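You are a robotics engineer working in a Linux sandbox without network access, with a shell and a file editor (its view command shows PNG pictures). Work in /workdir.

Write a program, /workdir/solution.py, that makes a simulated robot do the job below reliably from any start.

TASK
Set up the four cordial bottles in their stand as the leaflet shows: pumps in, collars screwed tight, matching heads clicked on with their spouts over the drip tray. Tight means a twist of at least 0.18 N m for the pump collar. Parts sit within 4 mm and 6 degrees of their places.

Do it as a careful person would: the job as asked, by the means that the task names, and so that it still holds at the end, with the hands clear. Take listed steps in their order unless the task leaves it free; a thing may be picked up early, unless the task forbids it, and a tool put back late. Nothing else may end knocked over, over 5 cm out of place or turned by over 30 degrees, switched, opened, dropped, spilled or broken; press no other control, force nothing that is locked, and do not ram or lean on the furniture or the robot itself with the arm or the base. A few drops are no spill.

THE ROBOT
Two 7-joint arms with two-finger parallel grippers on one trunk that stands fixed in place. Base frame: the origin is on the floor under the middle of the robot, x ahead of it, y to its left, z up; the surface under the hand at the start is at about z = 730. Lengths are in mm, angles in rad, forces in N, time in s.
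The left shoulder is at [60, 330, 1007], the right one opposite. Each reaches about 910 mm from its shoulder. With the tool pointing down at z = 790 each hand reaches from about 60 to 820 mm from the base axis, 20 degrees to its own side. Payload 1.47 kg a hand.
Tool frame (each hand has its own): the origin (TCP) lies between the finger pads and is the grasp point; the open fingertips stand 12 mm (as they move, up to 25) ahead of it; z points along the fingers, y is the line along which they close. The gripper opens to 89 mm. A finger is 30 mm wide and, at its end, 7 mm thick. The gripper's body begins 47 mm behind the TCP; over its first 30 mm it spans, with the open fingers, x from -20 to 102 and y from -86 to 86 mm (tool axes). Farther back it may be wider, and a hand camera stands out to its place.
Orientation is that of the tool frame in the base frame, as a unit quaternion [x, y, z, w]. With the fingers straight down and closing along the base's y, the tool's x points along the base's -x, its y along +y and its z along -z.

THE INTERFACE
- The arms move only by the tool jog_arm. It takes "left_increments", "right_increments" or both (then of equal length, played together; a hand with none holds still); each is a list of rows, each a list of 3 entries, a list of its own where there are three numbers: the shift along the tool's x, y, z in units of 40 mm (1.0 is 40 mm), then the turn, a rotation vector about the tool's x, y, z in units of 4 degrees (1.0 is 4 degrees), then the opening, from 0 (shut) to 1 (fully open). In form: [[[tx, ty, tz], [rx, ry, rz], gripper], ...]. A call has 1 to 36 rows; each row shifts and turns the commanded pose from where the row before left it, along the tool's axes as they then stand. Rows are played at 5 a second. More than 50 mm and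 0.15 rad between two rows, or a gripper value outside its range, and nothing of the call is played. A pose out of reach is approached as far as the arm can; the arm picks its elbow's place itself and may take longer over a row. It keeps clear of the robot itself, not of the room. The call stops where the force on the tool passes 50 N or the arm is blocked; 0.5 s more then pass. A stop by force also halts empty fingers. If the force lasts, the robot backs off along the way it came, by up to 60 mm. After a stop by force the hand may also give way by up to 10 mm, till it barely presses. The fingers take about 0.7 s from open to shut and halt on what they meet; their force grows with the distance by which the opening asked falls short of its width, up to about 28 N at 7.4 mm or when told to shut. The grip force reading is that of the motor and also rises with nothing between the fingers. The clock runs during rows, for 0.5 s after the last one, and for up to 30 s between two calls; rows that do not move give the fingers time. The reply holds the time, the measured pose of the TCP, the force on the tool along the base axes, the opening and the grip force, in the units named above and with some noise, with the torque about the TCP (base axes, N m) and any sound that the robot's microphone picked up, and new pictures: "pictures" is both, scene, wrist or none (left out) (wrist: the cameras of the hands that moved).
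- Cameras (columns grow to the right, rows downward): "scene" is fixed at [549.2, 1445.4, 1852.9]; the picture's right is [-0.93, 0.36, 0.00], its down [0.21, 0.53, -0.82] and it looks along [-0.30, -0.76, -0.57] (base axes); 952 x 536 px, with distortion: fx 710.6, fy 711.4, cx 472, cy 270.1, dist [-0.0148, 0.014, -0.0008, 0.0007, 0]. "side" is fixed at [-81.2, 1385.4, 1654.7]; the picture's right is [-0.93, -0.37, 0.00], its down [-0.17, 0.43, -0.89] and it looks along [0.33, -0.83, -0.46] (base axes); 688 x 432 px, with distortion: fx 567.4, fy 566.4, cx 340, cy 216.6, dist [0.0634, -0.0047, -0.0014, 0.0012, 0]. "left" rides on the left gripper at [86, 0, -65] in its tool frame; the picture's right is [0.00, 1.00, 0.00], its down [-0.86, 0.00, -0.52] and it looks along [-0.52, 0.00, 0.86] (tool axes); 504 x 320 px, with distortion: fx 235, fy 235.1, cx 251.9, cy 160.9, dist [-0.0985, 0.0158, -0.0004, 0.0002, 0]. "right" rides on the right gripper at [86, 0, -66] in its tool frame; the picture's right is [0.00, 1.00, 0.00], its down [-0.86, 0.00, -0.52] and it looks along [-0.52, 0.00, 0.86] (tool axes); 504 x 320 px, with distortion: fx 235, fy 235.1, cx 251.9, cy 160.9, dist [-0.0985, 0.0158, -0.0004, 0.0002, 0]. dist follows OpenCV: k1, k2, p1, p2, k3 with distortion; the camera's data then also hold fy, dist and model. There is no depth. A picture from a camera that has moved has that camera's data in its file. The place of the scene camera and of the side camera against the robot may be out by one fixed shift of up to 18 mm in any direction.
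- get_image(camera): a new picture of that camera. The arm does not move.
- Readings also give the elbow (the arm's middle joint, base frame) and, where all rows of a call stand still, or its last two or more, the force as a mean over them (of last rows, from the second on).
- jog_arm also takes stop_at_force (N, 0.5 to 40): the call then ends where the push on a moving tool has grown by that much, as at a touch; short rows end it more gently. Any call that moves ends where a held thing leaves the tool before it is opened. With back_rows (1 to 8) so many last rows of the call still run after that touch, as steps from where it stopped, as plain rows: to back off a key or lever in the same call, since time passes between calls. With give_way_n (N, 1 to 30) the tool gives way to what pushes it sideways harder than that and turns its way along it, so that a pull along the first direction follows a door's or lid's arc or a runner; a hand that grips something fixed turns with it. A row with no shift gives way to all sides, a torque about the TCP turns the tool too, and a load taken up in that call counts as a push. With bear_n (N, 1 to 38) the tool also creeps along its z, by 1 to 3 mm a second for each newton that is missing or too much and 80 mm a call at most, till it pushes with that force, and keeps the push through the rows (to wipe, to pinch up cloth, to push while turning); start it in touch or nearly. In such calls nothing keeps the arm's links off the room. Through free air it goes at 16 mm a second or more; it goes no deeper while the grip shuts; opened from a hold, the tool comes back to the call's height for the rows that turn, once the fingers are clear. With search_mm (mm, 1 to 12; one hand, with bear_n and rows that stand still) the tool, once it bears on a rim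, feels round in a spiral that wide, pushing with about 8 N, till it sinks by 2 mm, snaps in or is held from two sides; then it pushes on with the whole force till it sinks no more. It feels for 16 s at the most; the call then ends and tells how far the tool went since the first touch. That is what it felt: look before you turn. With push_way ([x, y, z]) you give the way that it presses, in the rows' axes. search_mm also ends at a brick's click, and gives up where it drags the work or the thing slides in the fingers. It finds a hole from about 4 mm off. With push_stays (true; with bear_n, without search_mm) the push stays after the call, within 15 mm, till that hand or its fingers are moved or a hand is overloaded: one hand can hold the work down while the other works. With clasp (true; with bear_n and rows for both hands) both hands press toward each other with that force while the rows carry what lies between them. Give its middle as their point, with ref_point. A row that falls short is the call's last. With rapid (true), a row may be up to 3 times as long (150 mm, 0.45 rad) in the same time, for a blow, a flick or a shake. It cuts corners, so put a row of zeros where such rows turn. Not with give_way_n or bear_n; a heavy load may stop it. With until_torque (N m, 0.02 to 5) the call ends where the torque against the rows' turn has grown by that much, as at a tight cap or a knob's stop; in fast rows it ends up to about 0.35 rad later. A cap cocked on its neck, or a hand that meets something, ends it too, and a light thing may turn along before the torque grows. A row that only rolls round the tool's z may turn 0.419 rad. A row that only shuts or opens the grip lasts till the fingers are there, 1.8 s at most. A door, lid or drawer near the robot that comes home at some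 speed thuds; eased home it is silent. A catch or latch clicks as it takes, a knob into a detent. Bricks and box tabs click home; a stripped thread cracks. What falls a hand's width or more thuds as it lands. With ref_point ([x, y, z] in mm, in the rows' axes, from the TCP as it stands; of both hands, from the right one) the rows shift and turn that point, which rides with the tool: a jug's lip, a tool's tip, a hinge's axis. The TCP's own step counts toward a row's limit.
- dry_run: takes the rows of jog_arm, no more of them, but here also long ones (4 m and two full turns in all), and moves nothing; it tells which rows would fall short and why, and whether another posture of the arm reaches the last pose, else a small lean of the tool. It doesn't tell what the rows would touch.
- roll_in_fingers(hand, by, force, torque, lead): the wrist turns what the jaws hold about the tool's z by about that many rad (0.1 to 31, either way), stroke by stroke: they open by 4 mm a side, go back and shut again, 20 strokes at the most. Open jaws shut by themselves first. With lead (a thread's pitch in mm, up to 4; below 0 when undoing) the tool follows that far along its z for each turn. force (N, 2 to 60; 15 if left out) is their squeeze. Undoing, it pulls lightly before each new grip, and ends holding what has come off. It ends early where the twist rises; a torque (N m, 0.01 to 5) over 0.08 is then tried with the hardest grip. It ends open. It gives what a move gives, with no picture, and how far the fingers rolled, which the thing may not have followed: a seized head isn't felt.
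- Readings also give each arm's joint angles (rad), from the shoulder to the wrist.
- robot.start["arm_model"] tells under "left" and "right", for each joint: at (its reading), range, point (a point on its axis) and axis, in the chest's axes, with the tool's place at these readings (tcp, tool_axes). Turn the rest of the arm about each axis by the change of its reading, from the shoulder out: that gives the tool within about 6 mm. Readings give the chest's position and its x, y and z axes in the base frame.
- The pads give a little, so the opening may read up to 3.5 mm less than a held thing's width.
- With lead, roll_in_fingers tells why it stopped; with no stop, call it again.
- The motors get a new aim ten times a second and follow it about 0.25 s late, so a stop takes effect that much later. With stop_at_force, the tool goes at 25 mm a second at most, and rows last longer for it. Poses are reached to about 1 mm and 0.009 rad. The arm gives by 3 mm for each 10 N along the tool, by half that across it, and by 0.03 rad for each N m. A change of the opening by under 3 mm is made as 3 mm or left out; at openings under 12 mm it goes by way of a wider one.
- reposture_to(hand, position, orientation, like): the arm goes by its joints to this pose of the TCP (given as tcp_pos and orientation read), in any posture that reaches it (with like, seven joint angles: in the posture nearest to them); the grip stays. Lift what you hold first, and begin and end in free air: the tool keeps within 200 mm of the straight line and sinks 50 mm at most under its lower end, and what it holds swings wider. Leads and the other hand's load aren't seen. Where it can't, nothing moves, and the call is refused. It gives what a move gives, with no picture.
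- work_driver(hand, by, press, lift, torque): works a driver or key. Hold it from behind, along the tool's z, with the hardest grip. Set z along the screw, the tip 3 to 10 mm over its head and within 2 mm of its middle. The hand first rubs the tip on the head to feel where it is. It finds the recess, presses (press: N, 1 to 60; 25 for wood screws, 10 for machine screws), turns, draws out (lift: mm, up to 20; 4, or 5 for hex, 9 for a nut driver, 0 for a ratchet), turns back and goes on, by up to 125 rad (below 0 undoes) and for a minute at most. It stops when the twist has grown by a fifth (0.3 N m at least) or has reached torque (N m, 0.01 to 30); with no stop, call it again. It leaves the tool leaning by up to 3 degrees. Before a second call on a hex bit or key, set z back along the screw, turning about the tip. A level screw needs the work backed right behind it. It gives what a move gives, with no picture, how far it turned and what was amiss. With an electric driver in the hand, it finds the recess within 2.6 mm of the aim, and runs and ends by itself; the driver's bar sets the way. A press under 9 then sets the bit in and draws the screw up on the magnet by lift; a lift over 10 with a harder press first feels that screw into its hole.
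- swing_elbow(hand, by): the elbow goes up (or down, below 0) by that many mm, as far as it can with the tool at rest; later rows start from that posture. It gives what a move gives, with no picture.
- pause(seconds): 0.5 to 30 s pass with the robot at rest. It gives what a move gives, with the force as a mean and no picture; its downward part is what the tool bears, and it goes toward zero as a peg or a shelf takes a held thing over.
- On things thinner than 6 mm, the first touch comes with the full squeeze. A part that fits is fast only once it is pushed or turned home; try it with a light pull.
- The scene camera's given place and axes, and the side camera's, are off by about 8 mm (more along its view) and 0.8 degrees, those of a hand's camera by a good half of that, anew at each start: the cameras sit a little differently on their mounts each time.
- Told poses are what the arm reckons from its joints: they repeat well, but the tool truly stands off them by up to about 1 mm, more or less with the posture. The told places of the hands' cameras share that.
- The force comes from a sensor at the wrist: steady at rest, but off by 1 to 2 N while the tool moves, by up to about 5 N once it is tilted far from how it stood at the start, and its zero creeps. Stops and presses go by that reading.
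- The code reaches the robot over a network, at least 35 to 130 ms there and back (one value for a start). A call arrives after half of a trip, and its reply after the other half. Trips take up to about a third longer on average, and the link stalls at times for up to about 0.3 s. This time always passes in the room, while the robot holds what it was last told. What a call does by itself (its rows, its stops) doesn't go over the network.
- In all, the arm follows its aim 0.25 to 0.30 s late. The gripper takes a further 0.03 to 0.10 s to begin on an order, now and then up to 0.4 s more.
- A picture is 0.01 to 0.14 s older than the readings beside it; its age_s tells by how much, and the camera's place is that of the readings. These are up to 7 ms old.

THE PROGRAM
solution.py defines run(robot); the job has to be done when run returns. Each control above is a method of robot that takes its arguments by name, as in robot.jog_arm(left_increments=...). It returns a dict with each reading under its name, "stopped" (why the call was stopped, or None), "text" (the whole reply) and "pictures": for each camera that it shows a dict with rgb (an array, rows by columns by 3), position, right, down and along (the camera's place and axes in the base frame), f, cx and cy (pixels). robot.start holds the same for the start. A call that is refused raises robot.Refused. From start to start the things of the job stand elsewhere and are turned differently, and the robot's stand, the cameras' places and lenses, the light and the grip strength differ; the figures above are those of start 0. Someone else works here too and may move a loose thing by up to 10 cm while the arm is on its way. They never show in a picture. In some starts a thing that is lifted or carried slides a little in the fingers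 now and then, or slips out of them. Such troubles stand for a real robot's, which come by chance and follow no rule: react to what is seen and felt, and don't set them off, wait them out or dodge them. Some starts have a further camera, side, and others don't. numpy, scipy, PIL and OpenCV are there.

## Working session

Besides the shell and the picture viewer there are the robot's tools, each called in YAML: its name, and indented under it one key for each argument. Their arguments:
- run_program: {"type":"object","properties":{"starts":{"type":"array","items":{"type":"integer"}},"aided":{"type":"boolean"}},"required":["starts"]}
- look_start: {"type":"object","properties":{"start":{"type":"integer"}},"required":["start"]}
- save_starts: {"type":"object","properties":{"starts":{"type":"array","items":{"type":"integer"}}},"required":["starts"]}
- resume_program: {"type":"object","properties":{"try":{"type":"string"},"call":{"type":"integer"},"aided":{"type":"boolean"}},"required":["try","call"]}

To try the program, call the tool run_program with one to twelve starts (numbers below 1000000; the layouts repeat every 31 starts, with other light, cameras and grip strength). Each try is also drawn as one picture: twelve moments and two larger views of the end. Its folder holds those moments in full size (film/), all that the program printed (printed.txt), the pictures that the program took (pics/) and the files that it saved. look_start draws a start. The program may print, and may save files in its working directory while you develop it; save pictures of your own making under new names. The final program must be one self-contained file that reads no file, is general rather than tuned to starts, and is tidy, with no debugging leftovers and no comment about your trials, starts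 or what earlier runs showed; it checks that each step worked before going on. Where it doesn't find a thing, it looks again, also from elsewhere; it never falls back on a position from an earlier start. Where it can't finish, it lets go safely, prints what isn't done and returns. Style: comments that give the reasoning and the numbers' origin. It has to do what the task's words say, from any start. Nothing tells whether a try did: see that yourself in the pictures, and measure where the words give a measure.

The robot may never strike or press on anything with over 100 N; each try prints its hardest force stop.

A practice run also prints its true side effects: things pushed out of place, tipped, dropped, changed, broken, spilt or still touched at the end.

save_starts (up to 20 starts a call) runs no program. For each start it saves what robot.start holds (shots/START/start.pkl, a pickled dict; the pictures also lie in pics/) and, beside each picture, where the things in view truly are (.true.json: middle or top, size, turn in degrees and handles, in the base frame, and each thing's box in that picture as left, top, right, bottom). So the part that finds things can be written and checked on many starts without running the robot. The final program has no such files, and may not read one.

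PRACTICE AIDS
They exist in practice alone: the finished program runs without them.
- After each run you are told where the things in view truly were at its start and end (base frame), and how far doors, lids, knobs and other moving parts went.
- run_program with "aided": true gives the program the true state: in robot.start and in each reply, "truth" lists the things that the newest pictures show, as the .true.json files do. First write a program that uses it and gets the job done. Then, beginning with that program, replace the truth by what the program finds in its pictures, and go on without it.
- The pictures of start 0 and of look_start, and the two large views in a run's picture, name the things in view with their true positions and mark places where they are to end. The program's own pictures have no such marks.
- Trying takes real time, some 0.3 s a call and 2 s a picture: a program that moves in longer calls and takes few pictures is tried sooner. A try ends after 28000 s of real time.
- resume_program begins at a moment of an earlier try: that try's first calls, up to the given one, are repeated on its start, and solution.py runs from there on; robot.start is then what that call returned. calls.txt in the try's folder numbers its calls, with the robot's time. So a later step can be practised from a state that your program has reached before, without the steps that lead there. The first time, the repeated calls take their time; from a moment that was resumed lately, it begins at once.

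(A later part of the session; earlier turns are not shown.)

```bash
cd /workdir && wc -l src/* && cat src/p1_shapes.py src/p2_vision.py
```

```text
   81 src/dev.py
  232 src/p1_shapes.py
  380 src/p2_vision.py
  461 src/p3_arm.py
  256 src/p4_hands.py
  383 src/p5_job.py
 1793 total
"""Set up four cordial bottles in their stand: bottles, pumps, collars, heads.

Every thing has a measured model made of convex solids. The same models are
fitted to the edges in the hand cameras' pictures and are used to keep the hands
clear of their surroundings. Lengths are in mm; poses are 4 x 4 matrices.
"""
import collections
import functools
import heapq
import itertools

import cv2
import numpy as np
from scipy.spatial import ConvexHull
from scipy.spatial.transform import Rotation

TABLE = 730.0               # given
MAT = TABLE + 6.0           # top of the two grey mats that the parts come on
UP = np.array([0.0, 0.0, 1.0])


# ---------------------------------------------------------------- poses

def shift(x=0.0, y=0.0, z=0.0):
    pose = np.eye(4)
    pose[:3, 3] = x, y, z
    return pose


def turn(axis, degrees):
    pose = np.eye(4)
    pose[:3, :3] = Rotation.from_euler(axis, degrees, degrees=True).as_matrix()
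    return pose


def from_step(step):
    """The pose for six numbers: a shift and a rotation vector."""
    pose = shift(*step[:3])
    pose[:3, :3] = cv2.Rodrigues(np.asarray(step[3:], float))[0]
    return pose


def to_step(pose):
    return np.r_[pose[:3, 3], Rotation.from_matrix(pose[:3, :3]).as_rotvec()]


def inv(pose):
    return np.linalg.inv(pose)


def apply(pose, points):
    """Points carried by one pose, or by each of a stack of poses."""
    return points @ np.swapaxes(pose[..., :3, :3], -1, -2) + pose[..., None, :3, 3]


def norm(vectors):
    return np.linalg.norm(vectors, axis=-1)


def yaw_of(pose):
    return np.degrees(np.arctan2(pose[1, 0], pose[0, 0]))


def tilt_of(pose):
    return np.degrees(np.arccos(np.clip(pose[2, 2], -1, 1)))


def raised(pose, height, way=UP):
    return shift(*(height * way)) @ pose


def wrap(degrees, period=360.0):
    return (degrees + period / 2) % period - period / 2


DOWN = turn("y", 180)       # fingers down, the camera on the robot's side


# ---------------------------------------------------------------- shapes

class Solid:
    """A convex piece: its corner points and the planes that bound it."""

    def __init__(self, *points):
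        self.points = np.vstack(points).astype(float)
        self.planes = np.unique(ConvexHull(self.points).equations.round(3), axis=0)


def ring(radius, z, half=0.0):
    """A circle, or a square of that half width whose corners have the radius."""
    angle = (np.arange(32) + 0.5) * np.pi / 16
    way = np.c_[np.cos(angle), np.sin(angle)]
    return np.c_[radius * way + max(half - radius, 0) * np.sign(way), np.full(32, z)]


def turned(*profile):
    return Solid(*(ring(radius, z) for radius, z in profile))


def box(xs, ys, zs):
    return Solid(list(itertools.product(xs, ys, zs)))


def rectangle(xs, ys, z):
    return np.array([(xs[i], ys[j], z) for i, j in ((0, 0), (1, 0), (1, 1), (0, 1))], float)


def disc(centre, axis, radius):
    across = np.linalg.svd([axis])[2][1:]
    return centre + ring(radius, 0)[::2, :2] @ across


def rod(start, end, radius):
    axis = np.subtract(end, start)
    return Solid(disc(start, axis, radius), disc(end, axis, radius))


class Shape:
    """Solids, closed lines for the sharp edges that show inside their outline, and
    finer lines that only show in the hand."""

    def __init__(self, solids, lines=(), fine=()):
        self.solids, self.lines, self.fine = solids, lines, fine
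        self.points = np.vstack([solid.points for solid in solids])
        self.low, self.high = self.points.min(0), self.points.max(0)

    def skin(self):
        """Points about 9 mm apart on the surface, the corners among them."""
        points = [self.points]
        for solid in self.solids:
            for corners in solid.points[ConvexHull(solid.points).simplices]:
                n = int(norm(corners - np.roll(corners, 1, 0)).max() / 5) + 1
                shares = [(i, j, n - i - j) for i in range(n + 1) for j in range(n + 1 - i)]
                points.append(np.array(shares) @ corners / n)
        points = np.vstack(points)
        return np.vstack([points[np.unique(np.round(points / 9), axis=0, return_index=True)[1]],
                          self.points[np.unique(np.round(self.points / 4), axis=0, return_index=True)[1]]])

    def gap(self, points):
        """How far points are outside the shape at least; below zero inside it."""
        return np.min([(s.planes[:, :3] @ points.T + s.planes[:, 3:]).max(0) for s in self.solids], 0)

    def nearness(self, eye, points, grow):
        """For rays from the eye, the distance to the point over the distance at which
        they meet the grown shape: above 1 it hides the point, at 0 it is missed."""
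        rays, nearest = np.float32(points - eye).T, np.zeros(len(points))
        for solid in self.solids:
            outside = solid.planes[:, :3] @ eye + solid.planes[:, 3] - grow + 1e-5
            cuts = np.float32(solid.planes[:, :3] / -outside[:, None]) @ rays
            enter = cuts[outside > 0].min(0, initial=np.inf)
            leave = cuts[outside < 0].max(0, initial=0)
            nearest = np.maximum(nearest, np.where(enter > leave, enter, 0))
        return nearest


# The sizes below were measured in close, calibrated pictures of each thing.
# Each has its origin under the middle of its foot and z along its axis.
POCKET_X = (-105, -35, 35, 105)     # left to right, seen from the drip tray (-y)
POCKET_Y, POCKET_FLOOR, POCKET_RIM, TRAY = 27.5, 16, 56, 21.5
STAND = Shape([box((-144.1, 144.1), (-11.9, 67), (0, POCKET_RIM)),
               box((-144.1, 144.1), (-67, 0), (0, 16))],
              [rectangle((x - 26.8, x + 26.8), (0.1, 54.9), POCKET_RIM) for x in POCKET_X]
              + [rectangle((-134, 134), (-61.3, -17.5), TRAY)])
SLOT_X = (-93, -31, 31, 93)         # where the rack holds the pumps, 8 above its foot
RACK = Shape([box((-130, 130), (-15, 15), (108, 130)),
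              box((-130, -122), (-15, 15), (0, 109)), box((122, 130), (-15, 15), (0, 109))],
             [rectangle((-130, 130), (-15, 15), 130)])
LEAFLET_LEAN = shift(z=4) @ turn("x", -32)
LEAFLET = Shape([Solid(apply(LEAFLET_LEAN, box(     # many points, as some may be behind a camera
    np.linspace(-213, 213, 9), (0, 4), np.linspace(0, 310, 8)).points))])
BOTTLE = Shape([Solid(ring(5.5, 0, 22.8), ring(8.2, 2.4, 25.5), ring(8.2, 116.4, 25.5), ring(15.8, 123.6)),
                turned((13.4, 120), (13.4, 142))], [ring(10.5, 142), ring(8, 117.7, 23.7)])
PUMP = Shape([turned((3.2, 0), (3.2, 84)), turned((3.2, 78.5), (8.3, 88.3), (8.3, 123)),    # tube, body
              turned((13.1, 121.6), (13.1, 122.6), (12.4, 123.3)),                          # flange
              turned((7.5, 123), (7.5, 140.5), (6.7, 141.3)), turned((4, 140), (4, 161.1), (3, 162.1))],
             [ring(3, 162.1), ring(7.1, 141.1), ring(7.5, 123.3), ring(12.4, 123.3)])
COLLAR = Shape([turned((17.7, 0), (17.7, 17.2), (16.8, 19))], [ring(8.2, 19), ring(14.5, 0)], [ring(16.8, 19)])
HEAD = Shape([turned((10.7, 0), (10.7, 15)), turned((12.8, 13.7), (12.8, 23.3), (11.1, 25)),
              rod((0, -10, 19.4), (0, -50.5, 18.3), 2.85),                      # the spout
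              rod((0, -49.5, 18.3), (0, -55.6, 12.2), 2.85)],
             [ring(4.5, 0)], [ring(11.1, 25), ring(12.8, 23.3)])


def resting(shape, turned_by, span):
    """A way to rest, midway between table and mat height, and the span of yaws that differ."""
    return shift(z=TABLE + 3 - apply(turned_by, shape.points)[:, 2].min()) @ turned_by, span


RESTS = {
    STAND: [(shift(z=TABLE), 360)], LEAFLET: [(shift(z=TABLE), 360)], RACK: [(shift(z=MAT), 180)],
    BOTTLE: [resting(BOTTLE, shift(), 90), resting(BOTTLE, turn("x", 90), 360)],
    PUMP: [(shift(z=MAT + 8), 1), resting(PUMP, turn("x", 85.3), 360)],     # in the rack, or lying
    COLLAR: [resting(COLLAR, turn("y", a), span) for a, span in ((0, 1), (180, 0), (90, 360))],
    HEAD: [resting(HEAD, turn("yx", a), 360) for a in ((0, 0), (180, 0), (82, 10), (-82, 10))]}


def tip_of(width):
    """The fingertips' z: they swing on 55 mm links and stand at 12 when open."""
    return np.sqrt(55.0 ** 2 - (width / 2 - 9) ** 2) - 30.04


def finger_solids(width):
    """For each finger the pad, the plate behind it, the rib on that and the inner link."""
    y, tip, solids = width / 2, tip_of(width), []
    pad = ring(3, 0)[:, :2]
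    pad += np.sign(pad) * (11.6, 15.8) + (0, tip - 20.2)
    for side in (-1, 1):
        solids += [Solid(*(np.insert(pad, 1, side * (y + depth), 1) for depth in (0.1, 3))),
                   box((-15.8, 15.8), (side * (y + 1.9), side * (y + 7.05)), (tip - 39.3, tip - 2.5)),
                   box((-8, 8), (side * (y + 3), side * (y + 13.8)), (tip - 45, tip - 11.8)),
                   link(side, 13.1, (y + 11, tip - 46), (20, -76))]
    return solids


def link(side, half, *pivots):
    return Solid(*(disc((x, side * y, z), (1, 0, 0), 6.1) for x in (-half, half) for y, z in pivots))


@functools.lru_cache(None)
def hand_shape(width):
    """The whole hand at an opening in whole mm, in the tool frame."""
    swing = np.arcsin((width / 2 - 9) / 55) + 0.48
    solids = finger_solids(width) + [
        link(side, 7, (width / 2 + 11, tip_of(width) - 46), (35, -91),
             (35 + 49 * np.sin(swing), -91 + 49 * np.cos(swing))) for side in (-1, 1)]
    body = Solid(*(rectangle((-x, x), (-y, y), z) for x, y, z in (
        (25, 35, -47), (14, 51, -47), (37, 22, -125), (22, 50, -125))), ring(41, -160))
    plug = box((-54, -30), (-16, 16), (-120, -82))
    camera = box((-12, 12), (-12, 12), (-12, 12)).points
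    return Shape(solids + [body, plug, rod((30, 0, -122), (85, 0, -86), 6),
                           Solid(apply(shift(90, 0, -83) @ turn("y", -31), camera))])


class Thing:
    def __init__(self, name, shape, colour=None, pose=None):
        self.name, self.shape, self.colour, self.pose = name, shape, colour, pose
        self.base = None        # the thing that it sits in or on, if any

    def at(self, pose):
        return Thing(self.name, self.shape, self.colour, pose)

    def nearness(self, eye, points, grow):
        local = apply(inv(self.pose), np.vstack([eye, points]))
        return self.shape.nearness(local[0], local[1:], grow)

    @property
    def middle(self):
        return apply(self.pose, (self.shape.low + self.shape.high)[None] / 2)[0]

    @property
    def lowest(self):
        return apply(self.pose, self.shape.points)[:, 2].min()

    @property
    def radius(self):
        return norm(self.shape.high - self.shape.low) / 2


# ---------------------------------------------------------------- pictures

FOCAL, CANVAS = 235.0, np.array([568, 352])     # pinhole that holds a hand camera's picture
PINHOLE = np.array([[FOCAL, 0, CANVAS[0] / 2], [0, FOCAL, CANVAS[1] / 2], [0, 0, 1]])


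def sample(image, pixels):
    if not pixels.size:
        return np.zeros(pixels.shape[:2] + image.shape[2:])
    return cv2.remap(image, pixels.astype(np.float32), None, cv2.INTER_LINEAR)


def ramp(value, zero, one):
    return np.clip((value - zero) / (one - zero), 0, 1)


class View:
    """A hand camera's picture, rid of lens distortion, with the camera's pose."""

    def __init__(self, picture, pose, blockers, gain=1.0):
        lens = np.array([[picture["f"], 0, picture["cx"]],
                         [0, picture.get("fy", picture["f"]), picture["cy"]], [0, 0, 1]])
        source = cv2.initUndistortRectifyMap(lens, np.array(picture.get("dist", np.zeros(5))),
                                             None, PINHOLE, CANVAS, cv2.CV_32FC2)[0]
        rgb = np.float32(picture["rgb"]) / 255
        self.rgb = cv2.remap(rgb, source, None, cv2.INTER_CUBIC, borderMode=cv2.BORDER_REPLICATE)
        self.pose, self.gain = pose, gain
        self.masks = {}
        # The palm can show in the lowest rows.
        self.clear = sample(np.ones(rgb.shape[:2], np.uint8)[:-20], source)
        for thing in blockers:
            self.clear &= 1 - self.silhouette(thing)
        self.clear = cv2.erode(self.clear, np.ones((5, 5), np.uint8))

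    @property
    def eye(self):
        return self.pose[:3, 3]

    def project(self, points):
        local = (points - self.eye) @ self.pose[:3, :3]
        return FOCAL * local[..., :2] / np.maximum(local[..., 2:], 1) + CANVAS / 2

    def ahead(self, points):
        """Those of the points that lie well in front of the camera."""
        return points[(points - self.eye) @ self.pose[:3, 2] > 0.2 * norm(points - self.eye) + 12]

    def silhouette(self, thing):
        image = np.zeros(CANVAS[::-1], np.uint8)
        for solid in thing.shape.solids:
            points = self.ahead(apply(thing.pose, solid.points))
            if len(points):
                hull = cv2.convexHull(np.int32(16 * self.project(points)))
                cv2.fillConvexPoly(image, hull, 1, shift=4)
        return image

    def depth(self, things):
        """The distance from the camera to the nearest of the things, for each pixel."""
        image = np.full(CANVAS[::-1], 1e4, np.float32)
        for thing in things:
            rows, columns = np.nonzero(self.silhouette(thing))
            rays = np.c_[np.c_[columns, rows] - CANVAS / 2, np.full(len(rows), FOCAL)]
            near = thing.nearness(self.eye, apply(self.pose, rays / norm(rays)[:, None]), 1.0)
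            image[rows, columns] = np.minimum(image[rows, columns], 1 / (near + 1e-4))
        return image

    def mask(self, colour):
        """How much each pixel looks like that colour, from 0 to 1."""
        if colour not in self.masks:
            self.masks[colour] = np.float32(colour_mask(self.rgb * self.gain, colour))
        return self.masks[colour]


def colour_mask(rgb, colour):
    """The limits lie between the colours as measured with the table's wood at WOOD:
    hue 3 red, 26 the stand, 35 the table, 47 yellow, 139 green, 181 teal."""
    rgb = np.float32(np.clip(cv2.GaussianBlur(rgb, None, 0.5), 0.01, None))
    hue, saturation, value = cv2.split(cv2.cvtColor(rgb, cv2.COLOR_RGB2HSV))

    def band(centre, half, fade):
        return ramp(abs(wrap(hue - centre)), half + fade, half) * ramp(value * saturation, 0.04, 0.09)

    # Grey things differ from their background only by degree, so these masks are slopes.
    if colour == "black":
        return 1.6 * ramp(np.log(value), -0.3, -3.0) * ramp(value * saturation, 0.2, 0.07)
    if colour == "white":
        return ramp(np.log(rgb.min(2)), -1.3, -0.1) * ramp(saturation, 0.5, 0.2)
    if colour == "edge":
        step = cv2.morphologyEx(rgb, cv2.MORPH_GRADIENT, np.ones((3, 3), np.uint8))
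        return ramp(norm(step), 0.05, 0.15) * cv2.dilate(ramp(saturation, 0.25, 0.15), None)
    if colour == "yellow":      # near the wood in hue, but far purer
        pure = ramp((rgb[..., 1] - rgb[..., 2]) / value, 0.42, 0.54) * band(50, 12, 5)
        return np.maximum(pure, band(56, 11, 4) * ramp(saturation, 0.25, 0.4))
    centre, half, fade, pale = {"red": (0, 10, 6, 0.25), "brown": (24, 5, 3, 0.25),
                                "green": (132, 24, 8, 0.15), "teal": (181, 14, 8, 0.15)}[colour]
    return band(centre, half, fade) * ramp(saturation, pale, pale + 0.2)


WOOD = np.array([0.68, 0.55, 0.36])


def white_balance(views):
    """Gains that bring the table's wood, the brighter and redder half of what the
    views show at table height, to WOOD."""
    grid = np.stack(np.meshgrid(np.arange(380, 720, 8), np.arange(-550, 600, 8), TABLE), -1)[:, :, 0]
    rgb = np.vstack([sample(v.rgb, v.project(grid))[sample(v.clear, v.project(grid)) > 0]
                     for v in views])
    rgb = rgb[rgb[:, 1] > np.percentile(rgb[:, 1], 30)]
    redness = rgb[:, 0] / (rgb[:, 2] + 0.01)
    return WOOD / np.median(rgb[redness > np.median(redness)], axis=0)


def outline(thing, view, others=()):
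    """Points 2 px apart on a thing's visible edges, with their normals in the
    picture, and whether they are on its border against the background."""
    points, normals = [np.zeros((0, 3))], [np.zeros((0, 2))]
    lines = [*thing.shape.lines, *(thing.shape.fine if norm(thing.middle - view.eye) < 155 else ())]
    for corners, solid in [(solid.points, True) for solid in thing.shape.solids] + [(line, False) for line in lines]:
        corners = view.ahead(apply(thing.pose, corners))
        if len(corners) < 4:
            continue
        pixels = view.project(corners)
        order = cv2.convexHull(np.float32(pixels), returnPoints=False)[:, 0] if solid \
            else np.arange(len(corners))
        order = np.r_[order, order[0]]
        sides = np.diff(pixels[order], axis=0)
        length = np.r_[0, np.cumsum(norm(sides) + 1e-6)]
        along = np.arange(0, length[-1], 2.0)
        points.append(np.stack([np.interp(along, length, c) for c in corners[order].T], 1))
        normals.append(sides[np.searchsorted(length, along, "right") - 1, ::-1] * (1, -1))
    points, normals = np.vstack(points), np.vstack(normals)
    normals /= norm(normals)[:, None] + 1e-9

    seen = sample(view.clear, view.project(points)[None])[0] > 0
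    seen &= thing.nearness(view.eye, points, -0.15) < 1
    for other in others:
        if other is not thing and in_front(other, thing, view):
            seen &= other.nearness(view.eye, points, 1.0) < 1.02
    points, normals = points[seen], normals[seen]
    beside = points + normals @ view.pose[:3, :2].T * 1.5 / FOCAL * norm(points - view.eye)[:, None]
    return points, normals, thing.nearness(view.eye, beside, 0) == 0


def in_front(other, thing, view):
    ray, offset = thing.middle - view.eye, other.middle - view.eye
    part = np.clip(offset @ ray / (ray @ ray), 0, 1)
    return norm(offset - part * ray) < other.radius + part * thing.radius


# ---------------------------------------------------------------- fitting

class Edges:
    """Edge strength in a picture along the normals through a thing's outline."""

    def __init__(self, thing, view, others, reach, by_colour=False):
        self.view = view
        points, normals, border = outline(thing, view, others)
        glare = thing.shape is COLLAR and norm(thing.middle - view.eye) < 260   # as bright as the mat
        by_colour = by_colour and not glare and thing.colour not in ("edge", "white")
        keep = border if by_colour else np.ones(len(points), bool)
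        self.points, self.normals, self.start = points[keep], normals[keep], view.project(points[keep])
        self.offsets = np.arange(-reach - 1, reach + 1.1, 0.5)
        if not keep.any():
            return
        taps = np.arange(-reach - 1.5, reach + 1.6, 0.5)
        pixels = self.start[:, None] + taps[:, None] * self.normals[:, None]
        tangents = self.normals[:, None, ::-1] * (0.7, -0.7)
        image = view.mask(thing.colour) if by_colour else view.rgb
        values = sum(sample(image, pixels + k * tangents) for k in (-1, 0, 1)) / 3
        fall = values[:, :-2] - values[:, 2:]
        self.strength = 0.2 * np.maximum(fall, 0) if by_colour else norm(fall)
        before, here, after = self.strength[:, :-2], self.strength[:, 1:-1], self.strength[:, 2:]
        peak = (here > before) & (here >= after)
        self.peaks = self.offsets[1:-1] + peak * 0.25 * (after - before) \
            / np.maximum(2 * here - before - after, 1e-6)
        # Grain makes steps of up to 0.02 a pixel; from 0.06 on, an edge is plain.
        self.trust = peak * here ** 2 / (here ** 2 + 0.04 ** 2)
        self.appeal = peak * here ** 0.7

    def moved(self, motion):
        return ((self.view.project(apply(motion, self.points)) - self.start) * self.normals).sum(-1)

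    def match(self, motion, spread):
        """For each point, the way to the likeliest edge, and a weight for it."""
        miss = self.peaks - self.moved(motion)[:, None]
        best = (self.appeal * np.exp(-0.5 * (miss / (1.5 * spread)) ** 2)).argmax(1)
        chosen = np.arange(len(best)), best
        return miss[chosen], self.trust[chosen] / (1 + (miss[chosen] / spread) ** 2)


def fit(sights, frame, sigma, others=(), reach=8):
    """The motion that brings things onto the edges in pictures. `sights` pairs views
    with things at their expected poses, which they may leave together by about `sigma`
    along and about the axes of `frame`. The search narrows from `reach` pixels: first to
    the border of a thing's colour, which is hard to mistake, then to the sharp edges."""
    nudges = np.array([0.05] * 3 + [5e-4] * 3)
    step, prior = np.zeros(6), np.diag(1 / np.square(np.maximum(sigma, 1e-5)))
    first = sights[0][1][0]
    if first.shape in (PUMP, COLLAR):       # their turn about their own axis can't be seen
        prior[3:, 3:] += 1e8 * np.outer(*[first.pose[:3, 2] @ frame[:3, :3]] * 2)

    def motion(step):
        return frame @ from_step(step) @ inv(frame)

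    for pixels in (r for r in (30, 20, 13, 8, 4, 2, 1.2) if r <= reach):
        start, edges = motion(step), []
        for view, things in sights:
            moved = [thing.at(start @ thing.pose) for thing in things]
            edges += [Edges(thing, view, [*others, *moved], pixels, pixels > 2) for thing in moved]
        edges = [e for e in edges if len(e.points)]
        for spread in pixels * np.array([0.8, 0.6, 0.45, 0.35]) if edges else ():
            motions = np.array([motion(step + d) for d in np.vstack([np.zeros(6), np.diag(nudges)])]) @ inv(start)
            moved = np.hstack([e.moved(motions) for e in edges])
            slope = (moved[1:] - moved[0]) / nudges[:, None]
            miss, weight = np.hstack([e.match(motions[0], spread) for e in edges])
            weight /= max(spread, 1) ** 2
            step += np.linalg.solve(slope * weight @ slope.T + prior, slope * weight @ miss - prior @ step)
    return motion(step)


def fitted(thing, views, frame, sigma, others=(), reach=8):
    return thing.at(fit([(view, [thing]) for view in views], frame, sigma, others, reach) @ thing.pose)


def matched(things, views, others, by_colour=False):
    """The share of the outline of one or more things that lies on edges, or on their colours'
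    borders. A match on one side only, as along a mat's edge, is discounted, and twenty
    points count as missed, so that a mere glimpse proves little."""
    total, count = 0.0, 20
    for thing, view in itertools.product(np.atleast_1d(things), views):
        edges = Edges(thing, view, others, 2, by_colour)
        if len(edges.points):
            weight = edges.match(np.eye(4), 1.3 if by_colour else 0.8)[1]
            total += max(weight.sum() - norm((weight - weight.mean()) @ edges.normals), 0)
            count += len(weight)
    return total / count


def agreement(things, views, others):
    """From 0 to 1, how well both edges and colours bear out that the things are there."""
    return np.sqrt(matched(things, views, others) * matched(things, views, others, True))


def settle(thing, views, others, reach=8, rise=3.0):
    """Fit a thing that lies about. Small parts may be tipped on a mat's edge, which makes
    11 degrees or more; a fit within 6 degrees of a plain rest is levelled. Pictures tell
    height poorly, so it is only used to choose between the table and a mat."""
    if len(RESTS[thing.shape]) > 1:
        thing, reach = fitted(thing, views, shift(*thing.middle), (15, 15, rise, 0.1, 0.1, 0.3), others, reach), 2
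        upward = max((rest[2, :3] for rest, _ in RESTS[thing.shape]), key=lambda up: up @ thing.pose[2, :3])
        level = Rotation.align_vectors([UP], [thing.pose[:3, :3] @ upward])[0].as_rotvec()
        if norm(level) < np.radians(6):
            thing.pose = from_step(np.r_[thing.middle, level]) @ shift(*-thing.middle) @ thing.pose
        if thing.lowest < MAT + 4:
            thing.pose = raised(thing.pose, (MAT if thing.lowest > TABLE + 3 else TABLE) - thing.lowest)
    return fitted(thing, views, shift(*thing.middle), (15, 15, 0, 0, 0, 0.3), others, reach)


# ---------------------------------------------------------------- searching

CELL = 4.0
GRID = np.stack(np.meshgrid(np.arange(180, 1140, CELL), np.arange(-760, 800, CELL), indexing="ij"), -1)


@functools.lru_cache(None)
def probes(shape, number):
    """Points in a resting shape and points beside it, as seen from above."""
    rest = RESTS[shape][number][0]
    if shape is RACK:           # grey on grey: known by the edges of its bar alone
        edge = np.array([(x, y, 130) for x in range(-130, 131, 10) for y in (-15, 15)]
                        + [(x, y, 130) for x in (-130, 130) for y in range(-12, 13, 3)])
        return apply(rest, edge), apply(rest, np.vstack([edge * (1.07, 1.6, 1), edge * (0.93, 0.4, 1)]))
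    if shape is LEAFLET:        # only its margin is plain white
        margin = np.array([(x, 0, -150) for x in range(-200, 201, 16)]
                          + [(x, 0, z) for x in (-207, 207) for z in range(-140, 0, 14)])
        return [apply(rest @ LEAFLET_LEAN @ shift(z=156), margin * scale) for scale in (1, 1.08)]
    # The stand's tray is not brown, and a pump's thin tube hardly shows.
    solids = {STAND: shape.solids[:1], PUMP: shape.solids[2 - number:]}.get(shape, shape.solids)
    thing, random = Thing("", Shape(solids), pose=rest), np.random.default_rng(0)
    inner = apply(rest, np.vstack([random.dirichlet(np.full(len(s.points), 2 / len(s.points)),
                                                    48 // len(solids)) @ s.points for s in solids]))
    angle = 2.4 * np.arange(len(inner))

    def walked_out(grow):
        points = inner.copy()
        for _ in range(450):
            within = thing.nearness(1e5 * UP, points, grow) > 0
            points[within, :2] += np.c_[np.cos(angle), np.sin(angle)][within]
        return points

    return np.vstack([inner, walked_out(-1.9)]), walked_out(6)


def search(thing, views, others, wanted, lift):
    """Find things of this look on the table, or `lift` above it; gives (agreement, pose).
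    The pictures vote on a grid for the colour. Each way of resting is swept over the
    votes at all turns, and the best few places are then fitted and judged."""
    depths = [np.where(view.clear, view.depth(others), 0) for view in views]

    @functools.lru_cache(None)
    def votes(z):
        points = np.float32(np.insert(GRID, 2, z, -1))
        total, count = 0, 0.5   # half a vote against, so that barely seen places lose
        for view, depth in zip(views, depths):
            pixels = view.project(points)
            seen = sample(depth, pixels) > norm(points - view.eye) - 6
            total, count = total + seen * sample(view.mask(thing.colour), pixels), count + seen
        return (np.pad(np.float32(total / count), 75),
                np.pad(np.float32((total + 0.25) / count) ** 2, 75, constant_values=1))

    def mean_vote(points, layer):
        return sum(votes(int(z * CELL))[layer][75 + i:75 + i + len(GRID), 75 + j:75 + j + GRID.shape[1]]
                   for i, j, z in np.int32(np.round(points / CELL))) / len(points)

    found = []
    for number, (rest, span) in enumerate(RESTS[thing.shape]):
        inner, outer = probes(thing.shape, number)
        middle = inner[:, :2].mean(0)
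        peaks = []
        for yaw in np.arange(0, span, np.degrees(2 * CELL / norm(inner[:, :2] - middle).max())):
            spin = turn("z", yaw) @ shift(*-middle, lift)
            score = mean_vote(apply(spin, inner), 0) - np.sqrt(mean_vote(apply(spin, outer), 1))
            for _ in range(wanted + 2):
                i, j = np.unravel_index(score.argmax(), score.shape)
                peaks.append((score[i, j], shift(*GRID[i, j]) @ spin))
                cv2.circle(score, (j, i), 6, -9, -1)
        tried = []
        for vote, place in sorted(peaks, key=lambda peak: -peak[0]):
            points = apply(place, inner)
            if len(tried) < wanted + 3 and all(norm(points - p).mean() > 25 for p in tried):
                tried.append(points)
                guess = settle(thing.at(place @ rest), views, others, 13 if thing.radius > 100 else 8)
                found.append((agreement(guess, views, others), guess.pose))
    return found


def calibrate(views, widths, mount):
    """The camera's true pose on the hand, from how it sees the fingers. It is off the
    told one by some 4 mm and 0.3 degrees along and about each axis."""
    fingers = [[Thing("fingers", Shape(finger_solids(w)), "black", np.eye(4))] for w in widths]
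    return inv(fit(list(zip(views, fingers)), mount, [4] * 3 + [0.005] * 3, reach=30)) @ mount


def true_up(views, things, mount):
    """The fingers fix the camera's direction only roughly. Things of known height, seen
    from opposite sides, correct it. The views are changed to suit."""
    tools = [view.pose @ inv(mount) for view in views]
    for view in views:
        view.pose = mount
    sights = [(view, [thing.at(inv(tool) @ thing.pose) for thing in things]) for view, tool in zip(views, tools)]
    mount = inv(fit(sights, shift(z=10), (0, 0, 0, 0.005, 0.005, 0.005), reach=4)) @ mount
    for view, tool in zip(views, tools):
        view.pose = tool @ mount
    return mount
```

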